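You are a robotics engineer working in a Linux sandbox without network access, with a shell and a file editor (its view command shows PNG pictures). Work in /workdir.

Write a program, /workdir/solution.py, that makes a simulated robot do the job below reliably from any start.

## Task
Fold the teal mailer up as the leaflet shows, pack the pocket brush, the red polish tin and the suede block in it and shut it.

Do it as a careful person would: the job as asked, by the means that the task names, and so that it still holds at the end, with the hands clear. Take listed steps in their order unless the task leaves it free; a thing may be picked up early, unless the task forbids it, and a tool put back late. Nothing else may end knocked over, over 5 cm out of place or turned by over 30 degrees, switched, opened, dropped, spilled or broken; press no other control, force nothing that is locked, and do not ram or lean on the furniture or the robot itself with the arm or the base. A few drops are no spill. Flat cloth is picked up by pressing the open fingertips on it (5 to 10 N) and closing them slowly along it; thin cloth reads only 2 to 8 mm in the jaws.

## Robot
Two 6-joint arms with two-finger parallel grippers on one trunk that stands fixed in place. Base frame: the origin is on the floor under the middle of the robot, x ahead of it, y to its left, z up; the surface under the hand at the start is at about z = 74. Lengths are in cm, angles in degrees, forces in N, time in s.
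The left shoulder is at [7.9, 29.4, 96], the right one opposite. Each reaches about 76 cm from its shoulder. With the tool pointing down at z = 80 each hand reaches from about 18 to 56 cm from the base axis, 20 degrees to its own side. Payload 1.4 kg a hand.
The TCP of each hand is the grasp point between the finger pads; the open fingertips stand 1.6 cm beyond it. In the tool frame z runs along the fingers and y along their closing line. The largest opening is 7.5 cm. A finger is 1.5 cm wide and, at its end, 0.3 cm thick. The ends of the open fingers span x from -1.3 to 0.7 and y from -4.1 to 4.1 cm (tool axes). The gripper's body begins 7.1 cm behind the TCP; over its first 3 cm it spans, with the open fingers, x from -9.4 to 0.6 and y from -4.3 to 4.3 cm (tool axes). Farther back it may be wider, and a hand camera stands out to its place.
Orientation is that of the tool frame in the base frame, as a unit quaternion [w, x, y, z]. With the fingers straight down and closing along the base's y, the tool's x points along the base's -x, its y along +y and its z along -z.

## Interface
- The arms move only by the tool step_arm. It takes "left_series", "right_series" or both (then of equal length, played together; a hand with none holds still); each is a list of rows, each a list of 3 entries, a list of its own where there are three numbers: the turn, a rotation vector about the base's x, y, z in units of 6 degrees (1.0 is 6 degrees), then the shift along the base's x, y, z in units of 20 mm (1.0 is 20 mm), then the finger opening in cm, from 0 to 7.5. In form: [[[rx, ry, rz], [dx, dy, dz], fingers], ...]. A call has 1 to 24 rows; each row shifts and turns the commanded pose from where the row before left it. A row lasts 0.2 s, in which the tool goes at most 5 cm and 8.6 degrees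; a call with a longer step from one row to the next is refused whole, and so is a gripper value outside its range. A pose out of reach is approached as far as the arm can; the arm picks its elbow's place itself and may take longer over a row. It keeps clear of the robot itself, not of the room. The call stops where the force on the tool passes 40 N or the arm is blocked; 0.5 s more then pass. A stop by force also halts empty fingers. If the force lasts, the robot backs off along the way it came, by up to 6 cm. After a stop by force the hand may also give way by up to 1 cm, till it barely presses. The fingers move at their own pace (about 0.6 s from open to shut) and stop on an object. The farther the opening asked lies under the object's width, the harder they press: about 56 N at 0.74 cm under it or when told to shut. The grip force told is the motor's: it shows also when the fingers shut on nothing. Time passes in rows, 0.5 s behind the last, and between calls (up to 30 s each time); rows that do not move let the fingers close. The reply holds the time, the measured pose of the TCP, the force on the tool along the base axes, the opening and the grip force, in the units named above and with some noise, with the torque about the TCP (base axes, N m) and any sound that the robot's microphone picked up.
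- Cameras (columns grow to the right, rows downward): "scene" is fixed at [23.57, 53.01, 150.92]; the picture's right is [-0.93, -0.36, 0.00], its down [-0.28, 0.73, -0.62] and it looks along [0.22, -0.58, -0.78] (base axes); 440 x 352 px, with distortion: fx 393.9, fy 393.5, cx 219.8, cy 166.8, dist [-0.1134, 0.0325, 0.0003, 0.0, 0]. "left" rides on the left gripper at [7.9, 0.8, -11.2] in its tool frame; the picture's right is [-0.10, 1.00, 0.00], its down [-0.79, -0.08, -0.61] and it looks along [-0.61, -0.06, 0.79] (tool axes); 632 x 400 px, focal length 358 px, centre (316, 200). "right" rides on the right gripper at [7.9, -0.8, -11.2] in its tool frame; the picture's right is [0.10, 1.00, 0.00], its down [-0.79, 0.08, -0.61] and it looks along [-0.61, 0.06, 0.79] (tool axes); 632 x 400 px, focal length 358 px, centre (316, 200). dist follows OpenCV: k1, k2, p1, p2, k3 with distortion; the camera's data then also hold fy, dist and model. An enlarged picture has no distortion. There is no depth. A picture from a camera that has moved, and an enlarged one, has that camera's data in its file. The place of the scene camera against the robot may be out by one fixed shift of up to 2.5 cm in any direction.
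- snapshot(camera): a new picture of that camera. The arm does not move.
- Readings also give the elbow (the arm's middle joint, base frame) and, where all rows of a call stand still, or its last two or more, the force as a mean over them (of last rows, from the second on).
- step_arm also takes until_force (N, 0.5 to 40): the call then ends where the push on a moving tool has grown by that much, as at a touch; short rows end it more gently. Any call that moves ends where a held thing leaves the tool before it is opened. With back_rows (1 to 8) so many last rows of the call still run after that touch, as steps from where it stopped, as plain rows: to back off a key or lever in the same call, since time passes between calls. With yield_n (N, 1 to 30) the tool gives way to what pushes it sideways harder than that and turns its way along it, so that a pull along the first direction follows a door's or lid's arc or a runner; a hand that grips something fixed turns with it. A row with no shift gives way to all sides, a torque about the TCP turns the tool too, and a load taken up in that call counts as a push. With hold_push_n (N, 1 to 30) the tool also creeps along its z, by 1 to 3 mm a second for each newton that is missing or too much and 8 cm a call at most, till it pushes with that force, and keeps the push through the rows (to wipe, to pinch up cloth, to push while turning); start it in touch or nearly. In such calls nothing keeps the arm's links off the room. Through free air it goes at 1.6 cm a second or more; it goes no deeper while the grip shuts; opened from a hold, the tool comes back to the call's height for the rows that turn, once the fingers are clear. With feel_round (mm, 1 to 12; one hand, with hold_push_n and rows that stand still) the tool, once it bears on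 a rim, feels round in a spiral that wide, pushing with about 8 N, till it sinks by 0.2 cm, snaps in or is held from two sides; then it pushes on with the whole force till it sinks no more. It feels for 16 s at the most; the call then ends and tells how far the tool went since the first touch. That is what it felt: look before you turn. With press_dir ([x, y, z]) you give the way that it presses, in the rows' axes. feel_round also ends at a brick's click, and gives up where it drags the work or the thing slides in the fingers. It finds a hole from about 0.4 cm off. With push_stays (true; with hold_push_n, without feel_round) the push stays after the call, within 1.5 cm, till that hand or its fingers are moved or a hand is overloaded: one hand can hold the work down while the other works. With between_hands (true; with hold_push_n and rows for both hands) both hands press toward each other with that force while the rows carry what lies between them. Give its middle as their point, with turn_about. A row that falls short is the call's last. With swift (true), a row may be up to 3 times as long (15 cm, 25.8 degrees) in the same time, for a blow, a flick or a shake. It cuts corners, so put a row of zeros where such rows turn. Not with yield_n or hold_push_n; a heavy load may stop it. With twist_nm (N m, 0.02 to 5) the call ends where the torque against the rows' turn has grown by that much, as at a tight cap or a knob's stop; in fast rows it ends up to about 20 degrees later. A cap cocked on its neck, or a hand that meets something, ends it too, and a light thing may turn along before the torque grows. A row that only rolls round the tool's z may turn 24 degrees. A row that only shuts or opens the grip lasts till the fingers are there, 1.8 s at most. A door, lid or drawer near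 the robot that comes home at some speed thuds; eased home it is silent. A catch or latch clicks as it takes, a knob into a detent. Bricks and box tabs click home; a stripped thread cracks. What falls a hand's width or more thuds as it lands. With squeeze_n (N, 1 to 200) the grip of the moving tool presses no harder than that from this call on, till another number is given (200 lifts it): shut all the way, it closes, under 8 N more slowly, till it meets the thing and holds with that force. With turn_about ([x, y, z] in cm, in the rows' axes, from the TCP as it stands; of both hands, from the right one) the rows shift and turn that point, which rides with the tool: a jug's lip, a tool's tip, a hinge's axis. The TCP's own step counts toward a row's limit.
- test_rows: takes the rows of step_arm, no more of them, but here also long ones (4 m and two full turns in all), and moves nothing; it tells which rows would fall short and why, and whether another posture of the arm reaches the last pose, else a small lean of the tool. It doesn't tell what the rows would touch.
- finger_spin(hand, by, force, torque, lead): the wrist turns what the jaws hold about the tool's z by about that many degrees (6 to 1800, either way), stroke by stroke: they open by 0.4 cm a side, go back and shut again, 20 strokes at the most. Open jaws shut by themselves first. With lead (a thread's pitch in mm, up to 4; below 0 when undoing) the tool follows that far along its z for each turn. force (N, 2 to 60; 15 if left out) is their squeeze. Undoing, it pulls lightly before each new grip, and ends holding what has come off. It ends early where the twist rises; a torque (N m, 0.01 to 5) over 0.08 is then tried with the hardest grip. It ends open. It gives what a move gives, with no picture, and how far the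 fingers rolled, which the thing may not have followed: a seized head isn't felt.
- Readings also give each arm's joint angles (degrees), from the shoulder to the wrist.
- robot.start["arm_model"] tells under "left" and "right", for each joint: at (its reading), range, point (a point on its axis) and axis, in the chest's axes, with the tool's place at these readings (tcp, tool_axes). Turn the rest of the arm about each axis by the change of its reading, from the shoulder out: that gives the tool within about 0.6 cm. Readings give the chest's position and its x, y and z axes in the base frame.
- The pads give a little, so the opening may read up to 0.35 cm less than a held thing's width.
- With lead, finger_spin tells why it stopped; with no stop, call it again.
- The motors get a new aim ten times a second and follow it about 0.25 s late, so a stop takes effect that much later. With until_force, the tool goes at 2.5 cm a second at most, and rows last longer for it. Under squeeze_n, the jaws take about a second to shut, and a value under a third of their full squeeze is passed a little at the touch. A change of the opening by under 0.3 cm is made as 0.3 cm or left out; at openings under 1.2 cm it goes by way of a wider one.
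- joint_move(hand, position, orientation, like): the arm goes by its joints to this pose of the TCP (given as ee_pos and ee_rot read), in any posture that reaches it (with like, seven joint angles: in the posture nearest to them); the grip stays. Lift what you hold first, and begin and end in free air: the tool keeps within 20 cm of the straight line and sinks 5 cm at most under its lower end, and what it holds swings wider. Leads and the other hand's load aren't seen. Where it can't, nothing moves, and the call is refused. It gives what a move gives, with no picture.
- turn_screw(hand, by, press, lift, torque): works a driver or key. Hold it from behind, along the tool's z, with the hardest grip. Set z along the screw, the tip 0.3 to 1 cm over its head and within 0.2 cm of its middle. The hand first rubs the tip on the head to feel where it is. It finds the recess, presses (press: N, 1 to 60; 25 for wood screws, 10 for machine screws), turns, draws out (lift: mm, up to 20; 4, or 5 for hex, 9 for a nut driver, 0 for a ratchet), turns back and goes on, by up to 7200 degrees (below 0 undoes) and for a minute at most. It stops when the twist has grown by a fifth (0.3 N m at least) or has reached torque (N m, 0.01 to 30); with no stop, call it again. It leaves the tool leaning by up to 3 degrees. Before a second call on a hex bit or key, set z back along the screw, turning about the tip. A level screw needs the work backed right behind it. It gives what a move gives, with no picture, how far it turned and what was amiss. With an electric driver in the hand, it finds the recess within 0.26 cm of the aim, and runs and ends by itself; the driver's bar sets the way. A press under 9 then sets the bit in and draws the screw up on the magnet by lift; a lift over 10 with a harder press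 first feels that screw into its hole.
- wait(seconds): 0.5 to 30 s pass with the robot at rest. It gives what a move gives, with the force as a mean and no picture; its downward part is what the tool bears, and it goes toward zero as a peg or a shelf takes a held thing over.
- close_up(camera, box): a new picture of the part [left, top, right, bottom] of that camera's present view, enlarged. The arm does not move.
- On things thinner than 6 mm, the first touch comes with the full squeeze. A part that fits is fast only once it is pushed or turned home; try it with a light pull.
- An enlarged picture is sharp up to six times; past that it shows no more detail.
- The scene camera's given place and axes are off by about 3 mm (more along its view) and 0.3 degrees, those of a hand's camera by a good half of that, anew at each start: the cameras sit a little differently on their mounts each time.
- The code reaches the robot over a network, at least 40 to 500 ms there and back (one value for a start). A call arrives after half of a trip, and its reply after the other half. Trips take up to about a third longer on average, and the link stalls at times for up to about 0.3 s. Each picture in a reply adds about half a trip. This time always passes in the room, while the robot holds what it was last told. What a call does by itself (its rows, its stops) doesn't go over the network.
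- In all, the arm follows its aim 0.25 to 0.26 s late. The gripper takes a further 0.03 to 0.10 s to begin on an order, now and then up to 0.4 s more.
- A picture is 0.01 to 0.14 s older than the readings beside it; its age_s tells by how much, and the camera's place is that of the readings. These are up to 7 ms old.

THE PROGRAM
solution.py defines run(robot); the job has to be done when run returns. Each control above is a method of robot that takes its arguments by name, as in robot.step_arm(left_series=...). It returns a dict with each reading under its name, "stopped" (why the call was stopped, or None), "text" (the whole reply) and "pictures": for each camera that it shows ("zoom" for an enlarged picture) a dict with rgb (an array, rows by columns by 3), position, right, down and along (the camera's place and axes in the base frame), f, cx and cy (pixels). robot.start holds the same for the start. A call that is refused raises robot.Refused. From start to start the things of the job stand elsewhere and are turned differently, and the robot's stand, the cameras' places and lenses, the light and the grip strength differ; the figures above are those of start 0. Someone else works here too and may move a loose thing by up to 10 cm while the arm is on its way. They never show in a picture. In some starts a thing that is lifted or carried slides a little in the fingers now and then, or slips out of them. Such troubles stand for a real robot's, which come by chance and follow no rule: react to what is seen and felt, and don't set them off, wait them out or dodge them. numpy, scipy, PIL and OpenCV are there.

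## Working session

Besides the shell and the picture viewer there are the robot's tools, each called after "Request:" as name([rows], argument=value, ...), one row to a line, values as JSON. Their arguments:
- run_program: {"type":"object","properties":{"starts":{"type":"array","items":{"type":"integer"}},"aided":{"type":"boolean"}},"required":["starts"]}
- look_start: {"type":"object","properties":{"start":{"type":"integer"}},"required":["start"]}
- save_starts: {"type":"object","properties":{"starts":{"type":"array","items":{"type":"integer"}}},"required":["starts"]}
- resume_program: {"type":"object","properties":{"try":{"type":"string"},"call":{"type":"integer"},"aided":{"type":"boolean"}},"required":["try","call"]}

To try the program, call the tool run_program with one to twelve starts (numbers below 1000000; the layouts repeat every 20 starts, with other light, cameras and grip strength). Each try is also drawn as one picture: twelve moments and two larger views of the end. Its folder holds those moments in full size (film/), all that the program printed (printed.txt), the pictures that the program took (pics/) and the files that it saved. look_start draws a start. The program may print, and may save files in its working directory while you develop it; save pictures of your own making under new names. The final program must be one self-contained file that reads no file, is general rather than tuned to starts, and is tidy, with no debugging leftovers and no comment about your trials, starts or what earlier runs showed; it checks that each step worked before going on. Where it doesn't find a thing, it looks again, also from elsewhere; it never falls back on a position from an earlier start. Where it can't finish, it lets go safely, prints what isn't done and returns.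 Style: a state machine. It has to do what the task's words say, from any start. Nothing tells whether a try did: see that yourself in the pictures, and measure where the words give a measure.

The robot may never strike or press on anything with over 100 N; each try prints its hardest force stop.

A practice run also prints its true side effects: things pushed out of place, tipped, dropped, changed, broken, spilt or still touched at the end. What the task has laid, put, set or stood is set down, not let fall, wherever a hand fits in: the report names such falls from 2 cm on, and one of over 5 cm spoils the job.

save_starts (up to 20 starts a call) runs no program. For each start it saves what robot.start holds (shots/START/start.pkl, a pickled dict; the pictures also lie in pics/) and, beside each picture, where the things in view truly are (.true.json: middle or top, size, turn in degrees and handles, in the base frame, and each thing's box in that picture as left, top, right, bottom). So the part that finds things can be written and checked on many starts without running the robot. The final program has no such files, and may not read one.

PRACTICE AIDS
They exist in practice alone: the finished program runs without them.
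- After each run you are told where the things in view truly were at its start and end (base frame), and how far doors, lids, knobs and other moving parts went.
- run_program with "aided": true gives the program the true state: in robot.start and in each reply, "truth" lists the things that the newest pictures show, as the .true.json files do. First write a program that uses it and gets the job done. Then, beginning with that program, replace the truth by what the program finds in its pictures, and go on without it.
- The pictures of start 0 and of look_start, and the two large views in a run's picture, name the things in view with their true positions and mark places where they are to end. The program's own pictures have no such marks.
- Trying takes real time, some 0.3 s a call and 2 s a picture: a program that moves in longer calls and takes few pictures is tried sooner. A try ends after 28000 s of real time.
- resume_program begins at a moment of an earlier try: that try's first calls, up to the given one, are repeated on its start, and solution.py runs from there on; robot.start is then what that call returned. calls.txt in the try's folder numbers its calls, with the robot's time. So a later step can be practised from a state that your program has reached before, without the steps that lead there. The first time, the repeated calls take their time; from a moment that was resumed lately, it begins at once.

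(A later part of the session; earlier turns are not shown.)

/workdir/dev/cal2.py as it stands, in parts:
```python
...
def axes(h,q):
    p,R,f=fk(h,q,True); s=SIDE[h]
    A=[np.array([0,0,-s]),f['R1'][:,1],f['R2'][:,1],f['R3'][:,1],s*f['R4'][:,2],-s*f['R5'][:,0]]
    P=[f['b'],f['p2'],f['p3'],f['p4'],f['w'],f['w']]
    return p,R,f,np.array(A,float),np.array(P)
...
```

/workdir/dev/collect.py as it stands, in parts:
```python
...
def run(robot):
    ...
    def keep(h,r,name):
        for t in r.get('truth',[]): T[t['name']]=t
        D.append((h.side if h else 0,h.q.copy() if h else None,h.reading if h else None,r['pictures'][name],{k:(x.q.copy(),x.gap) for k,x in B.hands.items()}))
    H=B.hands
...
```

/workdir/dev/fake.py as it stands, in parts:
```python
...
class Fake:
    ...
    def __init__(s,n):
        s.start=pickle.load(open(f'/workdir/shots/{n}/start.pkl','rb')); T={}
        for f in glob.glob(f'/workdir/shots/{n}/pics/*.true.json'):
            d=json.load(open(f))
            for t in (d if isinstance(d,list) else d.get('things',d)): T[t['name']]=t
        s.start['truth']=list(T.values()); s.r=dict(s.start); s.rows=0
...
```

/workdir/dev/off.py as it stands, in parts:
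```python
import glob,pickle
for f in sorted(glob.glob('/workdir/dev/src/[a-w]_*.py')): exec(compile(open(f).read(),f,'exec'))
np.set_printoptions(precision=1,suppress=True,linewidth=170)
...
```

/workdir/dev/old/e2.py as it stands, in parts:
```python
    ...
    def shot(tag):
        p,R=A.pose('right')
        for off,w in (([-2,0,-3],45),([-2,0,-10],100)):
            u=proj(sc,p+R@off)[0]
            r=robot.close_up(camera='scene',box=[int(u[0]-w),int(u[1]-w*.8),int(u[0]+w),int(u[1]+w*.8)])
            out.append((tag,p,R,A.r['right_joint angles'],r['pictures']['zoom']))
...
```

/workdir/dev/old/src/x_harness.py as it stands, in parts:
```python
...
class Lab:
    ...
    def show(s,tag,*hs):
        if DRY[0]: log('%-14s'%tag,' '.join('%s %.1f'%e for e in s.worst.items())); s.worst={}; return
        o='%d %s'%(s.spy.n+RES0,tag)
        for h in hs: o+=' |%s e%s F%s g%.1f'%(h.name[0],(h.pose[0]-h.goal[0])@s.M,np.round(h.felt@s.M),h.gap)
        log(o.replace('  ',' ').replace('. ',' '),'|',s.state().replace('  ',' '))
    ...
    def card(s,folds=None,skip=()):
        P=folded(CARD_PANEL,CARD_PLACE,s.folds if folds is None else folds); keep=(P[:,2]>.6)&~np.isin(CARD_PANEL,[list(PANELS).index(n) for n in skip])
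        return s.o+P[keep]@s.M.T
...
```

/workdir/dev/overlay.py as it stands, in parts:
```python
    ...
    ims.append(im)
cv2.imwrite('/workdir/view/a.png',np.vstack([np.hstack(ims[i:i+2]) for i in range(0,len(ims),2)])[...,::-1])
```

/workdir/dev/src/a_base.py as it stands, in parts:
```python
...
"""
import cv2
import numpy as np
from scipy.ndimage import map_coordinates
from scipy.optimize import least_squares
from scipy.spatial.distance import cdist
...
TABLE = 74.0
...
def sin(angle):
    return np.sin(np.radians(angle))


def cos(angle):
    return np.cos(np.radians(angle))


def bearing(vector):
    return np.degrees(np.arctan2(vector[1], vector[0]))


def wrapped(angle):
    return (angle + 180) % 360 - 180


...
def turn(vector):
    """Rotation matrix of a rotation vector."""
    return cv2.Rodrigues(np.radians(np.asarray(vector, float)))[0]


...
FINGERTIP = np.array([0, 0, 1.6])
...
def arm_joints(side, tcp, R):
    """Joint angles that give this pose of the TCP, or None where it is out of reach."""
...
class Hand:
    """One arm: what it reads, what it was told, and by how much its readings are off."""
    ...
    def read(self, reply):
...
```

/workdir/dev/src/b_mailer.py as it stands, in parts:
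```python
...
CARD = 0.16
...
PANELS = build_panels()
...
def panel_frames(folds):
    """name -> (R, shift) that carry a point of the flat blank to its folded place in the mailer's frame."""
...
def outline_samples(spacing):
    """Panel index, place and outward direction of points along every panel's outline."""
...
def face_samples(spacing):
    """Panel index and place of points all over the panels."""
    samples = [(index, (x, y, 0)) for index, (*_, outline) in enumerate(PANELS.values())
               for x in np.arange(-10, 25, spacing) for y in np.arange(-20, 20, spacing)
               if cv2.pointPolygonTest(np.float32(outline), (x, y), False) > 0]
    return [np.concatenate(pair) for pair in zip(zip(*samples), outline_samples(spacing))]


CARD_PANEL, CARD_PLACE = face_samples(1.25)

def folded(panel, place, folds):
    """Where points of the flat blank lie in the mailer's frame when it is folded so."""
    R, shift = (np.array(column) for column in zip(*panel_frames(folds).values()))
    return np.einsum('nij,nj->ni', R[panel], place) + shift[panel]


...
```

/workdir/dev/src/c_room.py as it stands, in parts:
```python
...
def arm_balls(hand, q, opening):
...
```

```bash
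cd /workdir; python3 - <<'P'
import re
s=open('dev/src/b_mailer.py').read()
i=s.index('CARD_PANEL, CARD_PLACE = face_samples')
s=s[:i]+'''def blank_map():
    """Index of the panel at each millimetre of the flat blank, which lies in the map's middle."""
    panels = np.full((600, 600), -1, np.int16)
    for index, (*_, outline) in enumerate(PANELS.values()):
        cv2.fillPoly(panels, [np.int32(np.round(np.array(outline)[:, ::-1] * 10 + 300))], index)
    return panels


CARD_PANEL, CARD_PLACE = face_samples(1.25)
EDGE_SPACING = 0.5
EDGE_PANEL, EDGE_PLACE, EDGE_OUT = outline_samples(EDGE_SPACING)
CORNER_PANEL = np.array([index for index, (*_, outline) in enumerate(PANELS.values()) for _ in outline])
CORNER_PLACE = np.array([(x, y, 0) for *_, outline in PANELS.values() for x, y in outline])
BLANK_MAP = blank_map()


class Mailer:
    """Where the mailer lies (x, y, heading) and how far each of its creases is folded."""

    def __init__(self, values):
        self.values = values
        self.place = np.array([self['x'], self['y'], TABLE + self['z']])
        self.axes = turn([self['roll'], self['pitch'], 0]) @ turn(self['heading'] * Z)
        turns, shifts = (np.array(column) for column in zip(*panel_frames(values).values()))
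        self.turns, self.shifts = self.axes @ turns, self.place + shifts @ self.axes.T

    def __getitem__(self, name):
        return self.values.get(name, 0.0)

    def but(self, changes):
        return Mailer({**self.values, **changes})

    def moved(self, steps):
        return self.but({name: self[name] + step for name, step in steps.items()})

    def at(self, place):
        """A place in the mailer's frame, in the base frame."""
        return self.place + self.axes @ place

    def points(self, panel=CARD_PANEL, place=CARD_PLACE):
        """Where points of the flat blank now are."""
        return np.einsum('nij,nj->ni', self.turns[panel], place) + self.shifts[panel]

    def raised_points(self):
        points = self.points()
        return points[points[:, 2] > TABLE + 0.6]

    def first_hit(self, eye, points):
        """How far behind each point the ray from the eye through it first meets card."""
        origin = np.einsum('jki,jk->ji', self.turns, eye - self.shifts)[:, None]
        rays = (points - eye) @ self.turns
        share = -origin[..., 2] / (rays[..., 2] + 1e-9)
        cells = np.clip((origin + share[..., None] * rays) * 10 + 300.5, 0, 599).astype(int)
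        hit = (BLANK_MAP[cells[..., 0], cells[..., 1]] == np.arange(len(PANELS))[:, None]) & (share > 0)
        return (np.where(hit, share, np.inf).min(axis=0) - 1) * np.linalg.norm(points - eye, axis=1)
'''
open('dev/src/b_mailer.py','w').write(s)
P
cat > dev/src/d_sight.py <<'E'


# ---------------------------------------------------------------- pictures

WOOD_COLOUR = np.array([1.25, 1.0, 0.66])
# From the hand's place: the corners of a finger and of the gripper's body, and the top of an open fingertip.
FINGER_CORNERS = [np.array(corners) for corners in (
    [(0.6, 0, 0), (0.6, 0.3, 0), (0.6, 1.0, -3.6), (0.6, 0, -3.6), (-0.6, 0, 0), (-4.0, 0, -3.6)],
    [(0.6, 1.0, -3.6), (0.6, 2.4, -7), (0.6, 2.0, -9), (0.6, 0, -9), (0.6, 0, -3.6), (-4.0, 0, -3.6), (-7, 0, -7)])]
BODY_CORNERS = np.array([(x, y, z) for x, z in ((0.6, -8.6), (0.6, -12)) for y in (-4.4, 4.4)])
TIP_MARKS = np.array([(0.55, -3.93, 0), (0.55, 3.93, 0)])


def shot_axes(shot):
    return Rotation.from_matrix(np.column_stack([shot['right'], shot['down'], shot['along']])).as_matrix()


def fill(canvas, pixels):
    cv2.fillPoly(canvas, [np.int32(np.round(np.clip(pixels, -4000, 4000) * 16))], 1, shift=4)


def hull(pixels):
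    return cv2.convexHull(np.float32(pixels))[:, 0]


def grown(mask, by):
    return cv2.dilate(np.uint8(mask), cv2.getStructuringElement(cv2.MORPH_ELLIPSE, (2 * by + 1,) * 2)) > 0


def sampled(image, pixels, order=0):
    return map_coordinates(image, [pixels[..., 1], pixels[..., 0]], order=order, cval=0)


class Camera:
    """The camera on a hand: its mount, its lens and its colour cast."""

    def __init__(self, hand, shot):
        tcp, R = hand.reading
        self.hand = hand
        self.mount = R.T @ (shot['position'] - tcp) - FINGERTIP
        self.axes = R.T @ shot_axes(shot)
        self.focal, self.centre = shot['f'], np.array([shot['cx'], shot['cy']]) - 0.5
        self.shift, self.gains = np.zeros(3), np.ones(3)

    def pixels(self, points):
        """Where points given in the camera's own axes show."""
        return points[..., :2] / np.maximum(points[..., 2:], 1.0) * self.focal + self.centre

    def own_pixels(self, points, shift=None):
        """Where points that ride with the hand show."""
        return self.pixels((points - self.mount - (self.shift if shift is None else shift)) @ self.axes)

    def pose_at(self, q, errors=None):
        errors = self.hand.errors if errors is None else errors
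        place, R = self.hand.pose_at(q, errors)
        return place + R @ (self.mount + self.shift), R @ turn(errors[12:]) @ self.axes

    def adjust(self, pictures):
        """Takes the colour cast from the table, and the mount's true place from the open fingertips."""
        wood = []
        for picture in pictures:
            pixels = picture.pixels(np.array([(x, y, TABLE) for x in range(30, 56) for y in range(-36, 37)], float))
            colours = np.column_stack([sampled(picture.rgb[..., i], pixels) for i in range(3)]).astype(float)
            wood.append(colours[(colours[:, 0] > np.maximum(colours[:, 1], 70)) & ~sampled(picture.hidden, pixels)])
        wood = np.vstack(wood)
        if len(wood):
            self.gains = WOOD_COLOUR / np.median(wood / np.maximum(wood[:, 1:2], 1), axis=0)
        green = np.float32(np.percentile([picture.rgb[..., 1] for picture in pictures], 80, axis=0))
        tips = np.array([find_tip(green, pixel) for pixel in self.own_pixels(TIP_MARKS, np.zeros(3))])
        if np.isfinite(tips).all():
            self.shift = least_squares(lambda shift: (self.own_pixels(TIP_MARKS, shift) - tips).ravel(), np.zeros(3)).x


def find_tip(green, expected):
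    """The pixel at the top of the dark fingertip that stands up near the expected one."""
    left, top = np.int32(expected) - 24
    patch = cv2.resize(green[top:top + 54, left:left + 48], None, fx=4, fy=4, interpolation=cv2.INTER_CUBIC)
    dark, light = np.percentile(patch[-30:], 12), np.median(patch[:40])
    _, labels = cv2.connectedComponents(np.uint8(patch < (dark + light) / 2))
    rows, columns = np.nonzero(labels == np.bincount(labels[-1], minlength=2)[1:].argmax() + 1)
    if light < 1.5 * dark + 10 or len(rows) < 500 or rows[12] < 4:
        return np.nan, np.nan
    return left + (columns[rows < rows[12] + 24].mean() + 0.5) / 4 - 0.5, top + rows[12] / 4 - 0.5


class Picture:
    """A picture of a hand's camera, sorted by colours."""

    def __init__(self, camera, shot, gap, other_arm):
        R = shot_axes(shot) @ camera.axes.T
        q = arm_joints(camera.hand.side, shot['position'] - R @ (camera.mount + FINGERTIP), R)
        self.camera, self.q = camera, camera.hand.q if q is None else q
        self.rgb, self.gap, self.other_arm = np.uint8(shot['rgb']), gap, other_arm
        self.develop()

    def develop(self):
        """Works the picture out with what is now known of its camera."""
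        self.eye, self.axes = self.camera.pose_at(self.q)
        gripper, self.hidden = self.robot_masks()
        red, green, blue = (cv2.GaussianBlur(np.float32(self.rgb), (0, 0), 0.7) * np.float32(self.camera.gains)).T
        red, green, blue = red.T, green.T, blue.T
        cool, warm = (green - red) / (green + red + 12), (red - blue) / (red + blue + 12)
        light = (red + green + blue) / 3
        woody = (abs(cool + 0.11) < 0.07) & (warm > 0.17) & (warm < 0.47) & ~self.hidden
        level = np.percentile(light[woody], 65) if woody.mean() > 0.02 else 130
        self.teal = (cool > 0.12) & ~gripper
        self.dark = (light < 0.42 * level) & (cool <= 0.12)
        self.wood = woody & ~self.dark
        self.red = (cool < -0.27) & ~self.hidden
        self.yellow = (warm > 0.56) & (cool > -0.24) & ~self.dark & ~self.hidden
        self.backdrop = (cool < 0.08) & ~self.dark & ~self.hidden
        self.tealness = (green - red) / np.float32(level)
        self.evidence = cv2.resize(np.float32(self.teal) - self.backdrop, None, fx=0.5, fy=0.5,
                                   interpolation=cv2.INTER_AREA)

    def robot_masks(self):
        """Where the picture's own gripper shows, and where that or the other arm does."""
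        gripper, arm = np.zeros((2, *self.rgb.shape[:2]), np.uint8)
        fill(gripper, hull(self.camera.own_pixels(BODY_CORNERS)))
        for corners, side in itertools.product(FINGER_CORNERS, (1, -1)):
            fill(gripper, hull(self.camera.own_pixels((corners + self.gap / 2 * Y) * [1, side, 1])))
        centres = (self.other_arm[:, :3] - self.eye) @ self.axes
        for centre, radius in zip(centres, self.other_arm[:, 3]):
            if centre[2] > radius + 2:
                size = self.camera.focal * (radius + 0.5) * np.linalg.norm(centre) / centre[2] ** 2
                cv2.circle(arm, np.int32(self.camera.pixels(centre)).tolist(), int(size), 1, -1)
        return gripper > 0, grown(gripper, 4) | (arm > 0)

    def pixels(self, points):
        return self.camera.pixels((points - self.eye) @ self.axes)

    def ground(self, pixel, height=0.0):
        """The place at this height over the table that shows at the pixel."""
        ray = self.axes @ np.append((pixel - self.camera.centre) / self.camera.focal, 1)
        return self.eye + ray * (TABLE + height - self.eye[2]) / min(ray[2], -0.05)


# ---------------------------------------------------------------- following the mailer

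def silhouette(picture, mailer, shape, scale, border=(0, 0)):
    pixels = (picture.pixels(mailer.points(CORNER_PANEL, CORNER_PLACE)) + 0.5) * scale - 0.5 + border
    canvas = np.zeros(shape, np.uint8)
    for index in range(len(PANELS)):
        fill(canvas, pixels[CORNER_PANEL == index])
    return canvas


def aligned(picture, mailer, turns):
    """The mailer shifted, and turned by one of the turns, so that it best covers the picture's teal."""
    evidence = cv2.resize(picture.evidence, None, fx=0.5, fy=0.5, interpolation=cv2.INTER_AREA)
    border = np.array([60, 45])
    rows, columns = np.indices(2 * border[::-1] + 1)
    farness = np.hypot(columns - border[0], rows - border[1])
    options = []
    for twist in turns:
        turned = mailer.moved({'heading': twist})
        cover = silhouette(picture, turned, evidence.shape + 2 * border[::-1], 0.25, border)
        scores = cv2.matchTemplate(np.float32(cover), evidence, cv2.TM_CCORR) - farness
        row, column = np.unravel_index(scores.argmax(), scores.shape)
        options.append((scores.max() - abs(wrapped(twist)) / 10, twist, 4 * (border - [column, row])))
    _, twist, shift = max(options, key=lambda option: option[0])
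    middle = mailer.points().mean(axis=0)
    step = picture.ground(picture.pixels(middle) + shift, middle[2] - TABLE) - middle
    return mailer.moved({'x': step[0], 'y': step[1], 'heading': twist})


class Edges:
    """The mailer's edges that a picture should show, each with the nearest one that it does show."""

    def __init__(self, picture, mailer, reach):
        rays = picture.eye - mailer.points(EDGE_PANEL, EDGE_PLACE)
        facing = (rays * mailer.turns[EDGE_PANEL, :, 2]).sum(axis=1) / np.linalg.norm(rays, axis=1)
        before = mailer.first_hit(picture.eye, mailer.points(EDGE_PANEL, EDGE_PLACE - 0.15 * EDGE_OUT))
        beyond = mailer.first_hit(picture.eye, mailer.points(EDGE_PANEL, EDGE_PLACE + 0.4 * EDGE_OUT))
        keep = (abs(facing) > 0.12) & (before > -0.1) & (abs(beyond) > 0.15) & (rays @ picture.axes[:, 2] < -5)
        self.picture, self.panel, out = picture, EDGE_PANEL[keep], EDGE_OUT[keep]
        self.place = EDGE_PLACE[keep] + np.sign(facing[keep, None]) * CARD / 2 * Z
        self.outline = np.isinf(beyond[keep])

        pixels, ahead, outward = (picture.pixels(mailer.points(self.panel, self.place + 0.05 * step))
                                  for step in (0, np.cross(Z, out), out))
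        across = (ahead - pixels)[:, ::-1] * [1, -1]
        across *= np.sign((across * (outward - pixels)).sum(axis=1, keepdims=True))
        self.across = across / (np.linalg.norm(across, axis=1, keepdims=True) + 1e-9)

        steps = np.arange(-reach - 4, reach + 5)
        line = pixels[:, None] + steps[:, None] * self.across[:, None]
        tealness, teal, backdrop = (sampled(picture.tealness, line, 1), sampled(picture.teal, line),
                                    sampled(picture.backdrop, line))
        fall = np.pad(tealness[:, :-2] - tealness[:, 2:], ((0, 0), (1, 1)))
        fall = np.where(self.outline[:, None], fall, abs(fall))
        plausible = teal[:, 1:-7] & np.where(self.outline[:, None], backdrop[:, 8:], teal[:, 8:])
        peaks = plausible & (fall[:, 4:-4] >= fall[:, 3:-5]) & (fall[:, 4:-4] >= fall[:, 5:-3])
        best = (np.where(peaks, fall[:, 4:-4], 0) / (1 + (steps[4:-4] / reach) ** 2)).argmax(axis=1)
        index = np.arange(len(best))
        low, top, high = (fall[index, best + k] for k in (3, 4, 5))
        self.offset = best - reach + np.clip(0.5 * (low - high) / (low - 2 * top + high - 1e-9), -0.5, 0.5)
        self.target = pixels + self.offset[:, None] * self.across
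        self.strength = np.where(peaks[index, best], top, 0)
        self.found = self.strength > 0.04
        known = teal | backdrop
        self.in_view = known[:, reach - 1] & known[:, reach + 9]

    def misses(self, mailer):
        """By how many pixels each edge of this mailer misses the one found for it."""
        return ((self.picture.pixels(mailer.points(self.panel, self.place)) - self.target) * self.across).sum(axis=1)


def refined(pictures, mailer, spreads, reaches):
    """Fits the values named in spreads to the pictures' edges. Returns the mailer and the information on them."""
    prior = np.diag(1 / np.array(list(spreads.values())) ** 2)
    start, information = mailer, prior
    for reach in reaches:
        edges = [Edges(picture, mailer, reach) for picture in pictures]
        trust = np.concatenate([edge.found * np.where(edge.outline, 1, 0.4 * (reach < 8)) for edge in edges])
        misses, *nudged = (np.concatenate([edge.misses(option) for edge in edges])
                           for option in [mailer] + [mailer.moved({name: 0.01}) for name in spreads])
        slopes, scale = (np.array(nudged) - misses).T / 0.01, max(0.8, reach / 4)
        gone, step = np.array([mailer[name] - start[name] for name in spreads]), np.zeros(len(spreads))
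        for _ in range(6):
            weights = trust / (1 + ((misses + slopes @ step) / scale) ** 2) / (2 * scale) ** 2
            information = slopes.T @ (slopes * weights[:, None]) + prior
            step = -np.linalg.solve(information, slopes.T @ (weights * misses) + prior @ gone)
        mailer = mailer.moved(dict(zip(spreads, step)))
    return mailer, information


def match(pictures, mailer):
    """Length of the mailer's outline that the pictures confirm, and its share of what they could."""
    edges = [Edges(picture, mailer, 3) for picture in pictures]
    confirmed = sum((edge.outline & edge.found & (abs(edge.offset) < 2.5)).sum() for edge in edges)
    expected = sum((edge.outline & edge.in_view).sum() for edge in edges)
    return confirmed * EDGE_SPACING, confirmed / max(expected, confirmed, 1)


def agreement(picture, mailer):
    """How well the mailer explains the picture, in square centimetres."""
    per_cm = picture.camera.focal / 2 / np.linalg.norm(mailer.place - picture.eye)
    covered = (silhouette(picture, mailer, picture.evidence.shape, 0.5) * picture.evidence).sum() / per_cm ** 2
    edges = Edges(picture, mailer, 3)
    return covered + 0.6 * EDGE_SPACING * ((np.minimum(edges.strength / 0.12, 1) - 0.4) * edges.in_view).sum()


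def tracked(pictures, mailer, ranges):
    """The mailer fitted to the pictures; ranges gives the angles within which unknown creases may lie."""
    pose = {'x': 1.0, 'y': 1.0, 'heading': 3.0}
    mailer, _ = refined(pictures, mailer, pose, (24, 12, 6))
    for _ in range(2 if ranges else 0):
        for name, (low, high) in ranges.items():
            options = [mailer] + [mailer.but({name: angle}) for angle in np.arange(low, high + 1, 5.0)]
            mailer = max(options, key=lambda option: sum(agreement(picture, option) for picture in pictures))
        mailer, _ = refined(pictures, mailer, {**pose, **dict.fromkeys(ranges, 5.0)}, (12, 6))
    return refined(pictures, mailer, {**pose, **dict.fromkeys(ranges, 3.0)}, (4, 3))[0]
E
sed -i 's/^import cv2$/import itertools\nfrom collections import namedtuple\n\nimport cv2/' dev/src/a_base.py
sed -i '/self.camera_shift = np.zeros(3)/d' dev/src/a_base.py
cat > dev/lib.py <<'E'
import glob,pickle,sys,os,time
for _f in sorted(glob.glob('/workdir/dev/src/[a-w]_*.py')): exec(compile(open(_f).read(),_f,'exec'))
np.set_printoptions(precision=2,suppress=True,linewidth=170)
def classes(p):
    im=np.full(p.rgb.shape,128,np.uint8)
    for m,c in ((p.backdrop,(230,230,230)),(p.wood,(190,150,100)),(p.dark,(30,30,30)),(p.teal,(0,140,140)),(p.red,(255,0,0)),(p.yellow,(255,255,0))): im[m]=c
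    im[p.hidden]=im[p.hidden]//2+np.uint8([60,0,120]); return im
def sheet(ims,cols,sc=1,out='view/a.png'):
    ims=list(ims); ims+=[np.zeros_like(ims[0])]*(-len(ims)%cols)
    cv2.imwrite('/workdir/'+out,cv2.resize(np.vstack([np.hstack(ims[i:i+cols]) for i in range(0,len(ims),cols)]),None,fx=sc,fy=sc,interpolation=cv2.INTER_AREA)[...,::-1])
def overlay(p,m,text=''):
    im=p.rgb.copy(); e=Edges(p,m,3)
    for u,o,f,v in zip(p.pixels(m.points(e.panel,e.place)),e.outline,e.found,e.in_view):
        cv2.circle(im,np.int32(np.clip(u,-999,999)+.5).tolist(),1,((0,255,0) if o else (255,255,0)) if f else (255,0,0) if v else (255,0,255),-1)
    cv2.putText(im,text,(4,390),0,.55,(255,255,0),1); return im
def load_survey(run):
    T,D=pickle.load(open(f'/workdir/runs/{run}/survey.pkl','rb')); st=pickle.load(open(f'/workdir/shots/{run.split("start")[1]}/start.pkl','rb'))
    H={s:Hand(s,st) for s in (1,-1)}; C={s:Camera(H[s],st['pictures'][H[s].name]) for s in H}
    return T,H,C,[Picture(C[s],shot,7.49,arm_balls(H[-s],*o[-s])) for s,q,r,shot,o in D if s]
E
cat > /tmp/t.py <<'E'
exec(open('/workdir/dev/lib.py').read())
T,H,C,P=load_survey('066_start4')
for s in C: C[s].adjust([p for p in P if p.camera is C[s]][:5]); print(C[s].gains,C[s].shift)
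t=time.time()
for p in P: p.develop()
print((time.time()-t)/len(P))
sheet([classes(p) for p in P[2:11]],3,.7)
E
python3 /tmp/t.py
```

```text
[1.06 1.   0.9 ] [ 0.08  0.16 -0.22]
[1.02 1.   0.88] [ 0.09 -0.01  0.3 ]
0.007802191234770275
```

View /workdir/view/a.png

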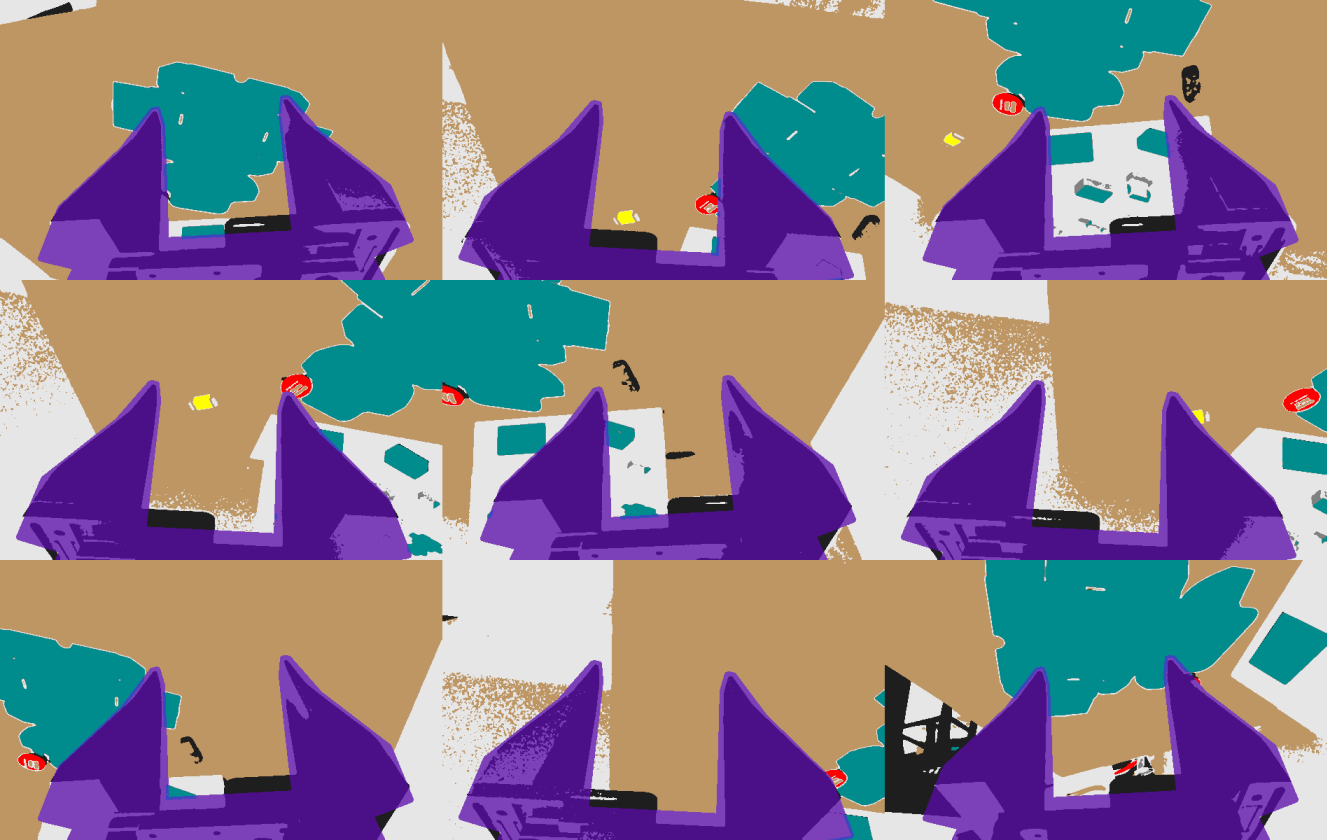

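```bash
cd /workdir; cat > /tmp/t.py <<'E'
exec(open('/workdir/dev/lib.py').read())
import json
def chroma(p):
    r,g,b=(cv2.GaussianBlur(np.float32(p.rgb),(0,0),.7)*np.float32(p.camera.gains)).transpose(2,0,1); L=(r+g+b)/3
    return (g-r)/(g+r+12),(r-b)/(r+b+12),L/np.percentile(L[p.wood],65)
pc=lambda v:np.percentile(v,[1,10,50,90,99])
for n in range(0,20):
    st=pickle.load(open(f'/workdir/shots/{n}/start.pkl','rb')); H={s:Hand(s,st) for s in (1,-1)}
    for s in H:
        c=Camera(H[s],st['pictures'][H[s].name]); p=Picture(c,st['pictures'][H[s].name],7.49,arm_balls(H[-s],H[-s].q,7.5)); c.adjust([p]); p.develop()
        u,v,L=chroma(p); px=p.pixels(np.array([(x,y,74.) for x in np.arange(30,54,.3) for y in np.arange(-36,36,.3)])); k=sampled(~grown(p.hidden|p.teal|p.dark|p.red|p.yellow,8),px)
        d=json.load(open(glob.glob(f'/workdir/shots/{n}/pics/*{H[s].name}.true.json')[0])); d=d if isinstance(d,list) else d['things']
        o=''
        for t in d:
            if t['name']=='pocket brush':
                b=[v_ for k_,v_ in t.items() if 'box' in k_][0]; cx,cy=(b[0]+b[2])//2,(b[1]+b[3])//2; sl=np.s_[cy-4:cy+5,cx-4:cx+5]
                if not p.hidden[sl].any() and L[sl].size: o=' brush L%s v%.2f u%.2f'%(pc(L[sl])[1:4],np.median(v[sl]),np.median(u[sl]))
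        if n%2==(s>0) or o: print(n,s,c.gains,'v',pc(sampled(v,px)[k])[[0,1,4]],'u',pc(sampled(u,px)[k])[[0,4]],'L',pc(sampled(L,px)[k])[[0,1,4]],o)
T,H,C,P=load_survey('066_start4')
for s in C: C[s].adjust([p for p in P if p.camera is C[s]][:5])
for p in P: p.develop()
for i,(x,y) in ((5,(300,290)),(5,(290,240)),(6,(370,230)),(7,(100,150)),(6,(600,200))): u,v,L=chroma(P[i]); print(i,[round(float(np.median(m[y-5:y+5,x-5:x+5])),2) for m in (u,v,L)])
E
python3 /tmp/t.py 2>&1 | cut -c1-150
```

```text
0 1 [1.06 1.   0.86] v [0.25 0.26 0.35] u [-0.13 -0.09] L [0.65 0.76 1.2 ]  brush L[0.38 0.45 0.65] v0.21 u-0.07
0 -1 [1.08 1.   0.84] v [0.25 0.27 0.36] u [-0.13 -0.09] L [0.6  0.69 1.14]  brush L[0.36 0.47 0.55] v0.24 u-0.07
Traceback (most recent call last):
  File "/tmp/t.py", line 16, in <module>
    b=[v_ for k_,v_ in t.items() if 'box' in k_][0]; cx,cy=(b[0]+b[2])//2,(b[1]+b[3])//2; sl=np.s_[cy-4:cy+5,cx-4:cx+5]
      ~~~~~~~~~~~~~~~~~~~~~~~~~~~~~~~~~~~~~~~~~~^^^
IndexError: list index out of range
```

```bash
cd /workdir; sed -i "s/if t\['name'\]=='pocket brush':/if t['name']=='pocket brush' and any('box' in k_ for k_ in t):/; s/if n%2==(s>0) or o:/if n%4==(s>0) or o:/" /tmp/t.py; python3 /tmp/t.py 2>&1 | cut -c1-150
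```

```text
0 1 [1.06 1.   0.86] v [0.25 0.26 0.35] u [-0.13 -0.09] L [0.65 0.76 1.2 ]  brush L[0.38 0.45 0.65] v0.21 u-0.07
0 -1 [1.08 1.   0.84] v [0.25 0.27 0.36] u [-0.13 -0.09] L [0.6  0.69 1.14]  brush L[0.36 0.47 0.55] v0.24 u-0.07
1 1 [1.05 1.   0.86] v [0.25 0.26 0.36] u [-0.13 -0.09] L [0.63 0.71 1.17] 
1 -1 [1.   1.   0.89] v [0.26 0.27 0.37] u [-0.14 -0.09] L [0.61 0.69 1.13]  brush L[0.2  0.28 0.51] v0.37 u-0.21
2 -1 [0.95 1.   0.96] v [0.24 0.26 0.35] u [-0.13 -0.09] L [0.58 0.66 1.12]  brush L[0.22 0.26 0.31] v0.25 u-0.12
3 1 [1.   1.   1.01] v [0.24 0.26 0.35] u [-0.13 -0.09] L [0.59 0.71 1.18]  brush L[0.18 0.23 0.32] v0.27 u-0.07
3 -1 [1.05 1.   0.96] v [0.24 0.26 0.35] u [-0.13 -0.09] L [0.62 0.72 1.1 ]  brush L[0.13 0.16 0.19] v0.39 u-0.21
4 -1 [1.02 1.   0.87] v [0.26 0.27 0.34] u [-0.13 -0.09] L [0.74 0.89 1.19] 
5 1 [1.1  1.   0.86] v [0.26 0.27 0.34] u [-0.13 -0.09] L [0.82 0.92 1.15]  brush L[0.34 0.43 0.54] v0.23 u-0.06
5 -1 [1.09 1.   0.86] v [0.25 0.27 0.34] u [-0.12 -0.09] L [0.69 0.75 1.13]  brush L[0.31 0.42 0.52] v0.24 u-0.08
6 1 [1.1 1.  0.9] v [0.25 0.26 0.35] u [-0.13 -0.09] L [0.65 0.78 1.19]  brush L[0.38 0.46 0.6 ] v0.20 u-0.06
8 1 [1.05 1.   0.89] v [0.26 0.27 0.35] u [-0.13 -0.09] L [0.72 0.85 1.24]  brush L[0.47 0.57 0.71] v0.23 u-0.07
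8 -1 [1.07 1.   0.86] v [0.26 0.27 0.36] u [-0.13 -0.09] L [0.63 0.71 1.13]  brush L[0.34 0.46 0.56] v0.23 u-0.08
9 1 [1.04 1.   0.93] v [0.25 0.26 0.36] u [-0.13 -0.09] L [0.61 0.7  1.22] 
9 -1 [1.04 1.   0.9 ] v [0.25 0.27 0.36] u [-0.13 -0.09] L [0.59 0.74 1.13]  brush L[0.27 0.31 0.5 ] v0.26 u-0.13
10 -1 [1.   1.   0.91] v [0.24 0.25 0.35] u [-0.13 -0.09] L [0.58 0.65 1.16]  brush L[0.37 0.48 0.6 ] v0.22 u-0.07
11 1 [1.06 1.   0.93] v [0.25 0.26 0.34] u [-0.12 -0.09] L [0.65 0.71 1.15]  brush L[0.15 0.26 0.38] v0.22 u-0.07
12 1 [1.01 1.   0.93] v [0.25 0.26 0.35] u [-0.13 -0.09] L [0.64 0.75 1.21]  brush L[0.4  0.45 0.54] v0.22 u-0.07
12 -1 [1.05 1.   0.89] v [0.25 0.26 0.36] u [-0.13 -0.09] L [0.62 0.7  1.13] 
13 1 [1.04 1.   0.91] v [0.25 0.27 0.35] u [-0.13 -0.09] L [0.63 0.78 1.32] 
14 1 [1.04 1.   0.95] v [0.25 0.25 0.35] u [-0.13 -0.09] L [0.65 0.78 1.26]  brush L[0.32 0.4  0.5 ] v0.24 u-0.07
15 1 [1.04 1.   0.91] v [0.25 0.26 0.35] u [-0.13 -0.09] L [0.71 0.77 1.32]  brush L[0.42 0.6  0.74] v0.21 u-0.06
15 -1 [1.06 1.   0.89] v [0.25 0.27 0.35] u [-0.13 -0.09] L [0.56 0.66 1.16]  brush L[0.48 0.57 0.69] v0.20 u-0.06
16 -1 [1.08 1.   0.87] v [0.18 0.27 0.34] u [-0.13 -0.07] L [0.67 0.79 1.12] 
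17 1 [1.04 1.   0.87] v [0.21 0.27 0.36] u [-0.13 -0.07] L [0.63 0.78 1.29]  brush L[0.49 0.56 0.74] v0.22 u-0.07
18 1 [1.09 1.   0.86] v [0.24 0.25 0.35] u [-0.13 -0.09] L [0.66 0.74 1.29]  brush L[0.17 0.24 0.43] v0.27 u-0.13
5 [-0.06, 0.18, 0.96]
5 [-0.1, 0.29, 0.97]
6 [-0.11, 0.31, 0.87]
7 [-0.05, 0.17, 0.81]
6 [-0.05, 0.14, 1.25]
```

```bash
cd /workdir; python3 - <<'P'
s=open('dev/src/d_sight.py').read()
a=s.index("        red, green, blue = (cv2.Gauss"); b=s.index("        self.tealness =")
s=s[:a]+'''        red, green, blue = cv2.split(cv2.GaussianBlur(np.float32(self.rgb * self.camera.gains), (0, 0), 0.7))
        cool, warm = (green - red) / (green + red + 12), (red - blue) / (red + blue + 12)
        light = (red + green + blue) / 3
        woody = (abs(cv2.blur(cool, (3, 3)) + 0.115) < 0.039) & (abs(cv2.blur(warm, (3, 3)) - 0.31) < 0.095)
        level = np.percentile(light[woody & ~self.hidden], 65) if (woody & ~self.hidden).mean() > 0.02 else 130
        around = cv2.morphologyEx(np.minimum(light, np.float32(level)), cv2.MORPH_CLOSE, np.ones((75, 75)))
        self.teal = (cool > 0.12) & ~gripper
        self.wood = woody & (light > 0.68 * around) & (light > 0.4 * level) & ~self.hidden
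        self.red = (cool < -0.27) & (light > 0.2 * level) & ~self.hidden
        self.yellow = (warm > 0.52) & (cool > -0.24) & (light > 0.4 * level) & ~self.hidden
        self.dark = (light < 0.72 * level) & ~(self.wood | self.teal | self.red | self.yellow | self.hidden)
        self.backdrop = (cool < 0.08) & (light > 0.45 * level) & ~self.hidden
'''+s[b:]
s=s.replace("for x, z in ((0.6, -8.6), (0.6, -12)) for y in (-4.4, 4.4)])","for x, z in ((0.6, -7.8), (0.6, -12)) for y in (-5.6, 5.6)])")
open('dev/src/d_sight.py','w').write(s)
P
cat > dev/src/e_find.py <<'E'


# ---------------------------------------------------------------- finding the blank, calibrating the arms

BLANK_SPREADS = {'x': 4.0, 'y': 4.0, 'z': 2.0, 'heading': 8.0, 'roll': 4.0, 'pitch': 4.0}
ERROR_SPREADS = np.array([1, 1, 1, 3, 3, 3, 1, 0.3, 0.3, 0.5, 0.5, 0.5, 0.15, 0.15, 0.15])
SIGHTING_SLACK = np.array([0.1, 0.1, 0.08, 0.15, 0.15, 0.15])

# How the flat blank seemed to lie (values as in BLANK_SPREADS) to a camera believed to be at eye and axes.
Sighting = namedtuple('Sighting', 'camera q eye axes values weights')


def flat_fit(picture, blank):
    """The blank as this one picture shows it, with the information on its pose, or None."""
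    blank = aligned(picture, aligned(picture, blank, (-9, -6, -3, 0, 3, 6, 9)), (0,))
    blank, information = refined([picture], blank, BLANK_SPREADS, (24, 16, 10, 6, 4, 3))
    length, share = match([picture], blank)
    return (blank, information) if length > 25 and share > 0.75 else None


def find_blank(pictures):
    """The flat blank, wherever it lies in the pictures, or None."""
    def largest_patch(picture):
        _, _, sizes, middles = cv2.connectedComponentsWithStats(np.uint8(picture.teal))
        return max(zip(sizes[1:, cv2.CC_STAT_AREA], map(tuple, middles[1:])), default=(0, (0, 0)))

    found = []
    for picture in sorted(pictures, key=largest_patch)[-4:]:
        x, y, _ = picture.ground(np.array(largest_patch(picture)[1]))
        guesses = [Mailer({'x': x - 4 * cos(heading), 'y': y - 4 * sin(heading), 'heading': heading})
                   for heading in range(0, 360, 45)]
        for turns in (range(-20, 21, 5), (-4, 0, 4)):
            guesses = [aligned(picture, guess, turns) for guess in guesses]
        fit = flat_fit(picture, max(guesses, key=lambda guess: agreement(picture, guess)))
        if fit:
            found.append((match([picture], fit[0])[0], {name: fit[0][name] for name in ('x', 'y', 'heading')}))
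    return Mailer(max(found, key=lambda entry: entry[0])[1]) if found else None


def sightings(pictures, blank):
    found = []
    for picture in pictures:
        fit = flat_fit(picture, blank)
        if fit:
            spread = np.linalg.inv(fit[1]) + np.diag(SIGHTING_SLACK ** 2)
            found.append(Sighting(picture.camera, picture.q, picture.eye, picture.axes,
                                  np.array([fit[0][name] for name in BLANK_SPREADS]),
                                  np.linalg.inv(np.linalg.cholesky(spread))))
    return found


def calibrate(hands, series):
    """Sets the hands' errors from series of sightings, each of the blank lying still.

    Returns the blank of the last series and the share of its sightings that agree.
    """
    def miss(sighting, errors, blank):
        eye, axes = sighting.camera.pose_at(sighting.q, errors)
        carry = sighting.axes @ axes.T
        place = sighting.eye + carry @ (np.array([*blank[:2], TABLE]) - eye) - TABLE * Z
        R = carry @ turn(blank[2] * Z)
        roll, pitch = np.degrees([-R[1, 2], R[0, 2]])
        off = np.array([*place, bearing((turn([-roll, -pitch, 0]) @ R)[:, 0]), roll, pitch]) - sighting.values
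        off[3] = wrapped(off[3])
        return sighting.weights @ off

    def misses(values):
        errors = dict(zip(hands, values[:30].reshape(2, 15)))
        return np.array([miss(sighting, errors[sighting.camera.hand], blank)
                         for group, blank in zip(series, values[30:].reshape(-1, 3)) for sighting in group])

    values = np.concatenate([hand.errors for hand in hands] + [group[0].values[[0, 1, 3]] for group in series])
    trust = 1.0
    for _ in range(4):
        values = least_squares(lambda v: np.append(misses(v) * trust, v[:30] / np.tile(ERROR_SPREADS, 2)), values,
                               method='lm', ftol=1e-3).x
        sizes = np.linalg.norm(misses(values), axis=1, keepdims=True)
        trust = 1 / np.sqrt(1 + (sizes / 4) ** 2)
    for hand, errors in zip(hands, values[:30].reshape(2, 15)):
        hand.errors = errors
    return Mailer(dict(zip(('x', 'y', 'heading'), values[-3:]))), (sizes[-len(series[-1]):] < 6).mean()


# ---------------------------------------------------------------- the things to pack, and the table

class Thing:
    """A thing to pack. Its own x runs along its length; its place is its middle."""

    def __init__(self, name, colour, size, rounding):
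        self.name, self.colour, self.size = name, colour, np.array(size)
        self.round = size[0] == size[1]
        self.corners = np.array([(np.sign(cos(angle)) * (size[0] / 2 - rounding) + rounding * cos(angle),
                                  np.sign(sin(angle)) * (size[1] / 2 - rounding) + rounding * sin(angle), z)
                                 for angle in np.arange(7.5, 360, 15) for z in (-size[2] / 2, size[2] / 2)])
        self.pose = None

    def lying(self, x, y, heading):
        return np.array([x, y, TABLE + self.size[2] / 2]), turn(heading * Z)

    def points(self, pose=None):
        place, R = pose or self.pose
        return place + self.corners @ R.T

    def judge(self, picture):
        """A function that tells how much of the thing the picture confirms at a pose (1 is all of it)."""
        own = cv2.morphologyEx(np.uint8(getattr(picture, self.colour)), cv2.MORPH_CLOSE, np.ones((5, 5))) > 0
        evidence = np.select([picture.hidden, own, picture.wood | picture.teal], [0, 1, -1], 0.25)
        sums = np.pad(np.cumsum(evidence, axis=1), ((1, 1), (1, 0)))

        def score(pose):
            corners = hull(picture.pixels(self.points(pose)))
            steps = np.roll(corners, -1, axis=0) - corners
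            rim = corners[:, None] + steps[:, None] * np.linspace(0.03, 0.97, 16)[:, None]
            inside = map_coordinates(sums, [rim[..., 1] + 1, rim[..., 0] + 0.5], order=1, mode='nearest')
            return inside.mean(axis=1) @ steps[:, 1] / max(cv2.contourArea(corners), 50)
        return score

    def fitted(self, judges, pose, shifts, axis):
        """The best score and pose near this one, shifted along the given directions and turned about the axis."""
        def varied(amounts):
            return pose[0] + amounts[1:] @ np.array(shifts), turn(15 * amounts[0] * axis) @ pose[1]

        def cost(amounts):
            return 0.002 * amounts @ amounts - sum(judge(varied(amounts)) for judge in judges)

        count = len(shifts) + 1
        best = minimize(cost, np.zeros(count), method='Nelder-Mead', options={
            'initial_simplex': 0.6 * np.eye(count + 1, count, -1), 'xatol': 0.02, 'fatol': 1e-3})
        return -best.fun, varied(best.x)

    def spotted(self, picture, judge):
        """Poses on the table at which the picture clearly shows the thing."""
        patches = cv2.morphologyEx(np.uint8(getattr(picture, self.colour)), cv2.MORPH_CLOSE, np.ones((5, 5)))
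        _, labels, sizes, middles = cv2.connectedComponentsWithStats(patches)
        for label in np.nonzero(sizes[1:, cv2.CC_STAT_AREA] > 60)[0] + 1:
            place = picture.ground(middles[label], 0.7 * self.size[2])
            area = sizes[label, cv2.CC_STAT_AREA] * ((place - picture.eye) @ picture.axes[:, 2]
                                                     / picture.camera.focal) ** 2
            if not (0.15 < area / self.size[:2].prod() < 2.5 and 12 < place[0] < 85 and abs(place[1]) < 65):
                continue
            ring = grown(labels == label, 9) & ~grown(labels == label, 4) & ~picture.hidden
            if (picture.wood | picture.teal)[ring].sum() < 0.5 * ring.sum() + 1:
                continue
            guess = max((self.lying(*place[:2], heading) for heading in range(0, 180, 15)), key=judge)
            score, pose = self.fitted([judge], guess, (X, Y), Z)
            if score > 0.4:
                yield pose

    def find(self, pictures):
        """The thing's pose on the table, or None where the pictures do not show it."""
        judges = [self.judge(picture) for picture in pictures]
        poses = [pose for picture, judge in zip(pictures, judges) for pose in self.spotted(picture, judge)]
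        if not poses:
            return None
        pose = max(poses, key=lambda pose: sum(max(judge(pose), -0.3) for judge in judges))
        clear = [judge for judge in judges if judge(pose) > 0.3]
        return self.fitted(clear, pose, (X, Y), Z)[1]


class Table:
    """Where the table's top is known to be bare, in cells of a centimetre."""

    CORNER, CELLS = np.array([0, -80]), (100, 160)

    def __init__(self, pictures, loose_outlines):
        cells = np.dstack([*(np.indices(self.CELLS) + self.CORNER[:, None, None]), np.full(self.CELLS, TABLE)])
        wood, seen = np.zeros((2, *self.CELLS))
        for picture in pictures:
            pixels, ahead = picture.pixels(cells), (cells - picture.eye) @ picture.axes[:, 2] > 5
            wood += sampled(picture.wood, pixels) & ahead
            seen += sampled(~picture.hidden, pixels) & ahead
        bare = np.uint8(wood > 0.35 * seen)
        loose = np.zeros_like(bare)
        for outline in loose_outlines:
            fill(loose, (outline[:, :2] - self.CORNER)[:, ::-1])
        bare = cv2.medianBlur(bare | np.uint8(grown(loose, 1)), 5)
        walls = (bare == 0) & ((cells[..., 0] > 50) | (abs(cells[..., 1]) > 46))
        self.to_edge = distance_transform_edt(bare) - 0.5
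        self.to_walls = distance_transform_edt(~walls) - distance_transform_edt(walls)

    def look_up(self, distances, points):
        return map_coordinates(distances, (points[:, :2] - self.CORNER).T, order=1, mode='nearest')

    def margin(self, points):
        """How far the points lie within the bare top."""
        return self.look_up(self.to_edge, points).min()

    def room(self, balls):
        """Room to whatever stands behind or beside the bare top, such as the leaflet. Takes bare points too."""
        return (self.look_up(self.to_walls, balls) - (balls[:, 3] if balls.shape[1] > 3 else 0)).min()
E
sed -i 's/^from scipy.ndimage import map_coordinates/from scipy.ndimage import distance_transform_edt, map_coordinates/; s/^from scipy.optimize import least_squares/from scipy.optimize import least_squares, minimize/' dev/src/a_base.py
cat >> dev/src/b_mailer.py <<'E'

    def outlines(self):
        corners = self.points(CORNER_PANEL, CORNER_PLACE)
        return [corners[CORNER_PANEL == index] for index in range(len(PANELS))]
E
python3 - <<'P'
s=open('/workdir/dev/src/d_sight.py').read()
a=s.index("def silhouette"); b=s.index("def aligned")
s=s[:a]+'''def silhouette(picture, mailer, shape, scale, border=(0, 0)):
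    canvas = np.zeros(shape, np.uint8)
    for outline in mailer.outlines():
        fill(canvas, (picture.pixels(outline) + 0.5) * scale - 0.5 + border)
    return canvas


'''+s[b:]
open('/workdir/dev/src/d_sight.py','w').write(s)
P
cat > /tmp/t.py <<'E'
exec(open('/workdir/dev/lib.py').read())
T,H,C,P=load_survey('066_start4')
for s in C: C[s].adjust([p for p in P if p.camera is C[s]][:5])
for p in P: p.develop()
t=time.time(); b=find_blank(P[:10]); print(time.time()-t,b.values)
S=sightings(P,b); print(time.time()-t,len(S),len(P))
b,ok=calibrate(list(H.values()),[S]); print(time.time()-t,b.values,ok,[h.errors for h in H.values()])
for p in P: p.develop()
things=[Thing('red polish tin','red',(5.4,5.4,1.8),2.7),Thing('pocket brush','dark',(8,2.8,2),.9),Thing('suede block','yellow',(6.2,2.4,1.8),.2)]
for th in things: th.pose=th.find(P); print(time.time()-t,th.name,th.pose[0],bearing(th.pose[1][:,0]),T[th.name]['centre'],T[th.name]['yaw']+90,np.array([th.judge(p)(th.pose) for p in P]))
tb=Table(P,b.outlines()+[hull(th.points()[:,:2]) for th in things]); print(time.time()-t)
ims=[overlay(p,b,'%.0f %.2f'%match([p],b)) for p in P]
for im,p in zip(ims,P):
    for th in things: cv2.polylines(im,[np.int32(hull(p.pixels(th.points())))],True,(0,0,255))
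mp=cv2.resize(np.uint8(np.clip(np.dstack([tb.to_edge*20,tb.to_walls*20,tb.to_walls*0]),0,255))[::-1,::-1],(632,400))
sheet([ims[i] for i in (4,5,10,14)]+[classes(P[6]),mp],3,.8)
E
python3 /tmp/t.py
```

```text
1.2443368434906006 {'x': np.float64(47.207204923754446), 'y': np.float64(14.091872268447771), 'heading': np.float64(339.6211146965545)}
2.29889178276062 20 21
3.1355974674224854 {'x': np.float64(46.831771798572404), 'y': np.float64(12.567514416374468), 'heading': np.float64(336.38765737960773)} 1.0 [array([ 0.38,  0.23,  0.38, -0.14, -0.26, -2.86, -0.22, -0.27, -0.11,  0.1 , -0.79, -0.1 ,  0.27, -0.06,  0.08]), array([ 0.14,  1.08,  0.15,  2.76,  3.2 , -0.38,  0.22,  0.27, -0.07, -0.31, -1.33,  0.03, -0.04,  0.07,  0.05])]
3.5945658683776855 red polish tin [62.45 -4.64 74.9 ] 2.238012165183068 [62.8, -3.9, 74.9] 61.0 [ 0.    0.04  0.    0.47  0.59  0.63  0.27  0.67  0.4   0.26 -0.07  0.    0.    0.01  0.02  0.37  0.    0.    0.11 -0.    0.08]
4.067171573638916 pocket brush [64.48 29.98 75.  ] 12.209109990674017 [64.8, 30.8, 75.0] 9.0 [-0.01 -0.   -0.    0.54  0.89  0.    0.61 -0.    0.47 -0.    0.    0.    0.66  0.59  0.02 -0.    0.    0.01  0.68  0.55  0.15]
4.264545679092407 suede block [ 70.25 -21.52  74.9 ] 126.12222192135555 [70.9, -20.6, 74.9] 115.0 [-0.    0.    0.    0.43  0.2   0.43  0.    0.11  0.    0.    0.   -0.    0.04  0.18  0.06  0.    0.    0.    0.37  0.34  0.  ]
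4.338577747344971
```

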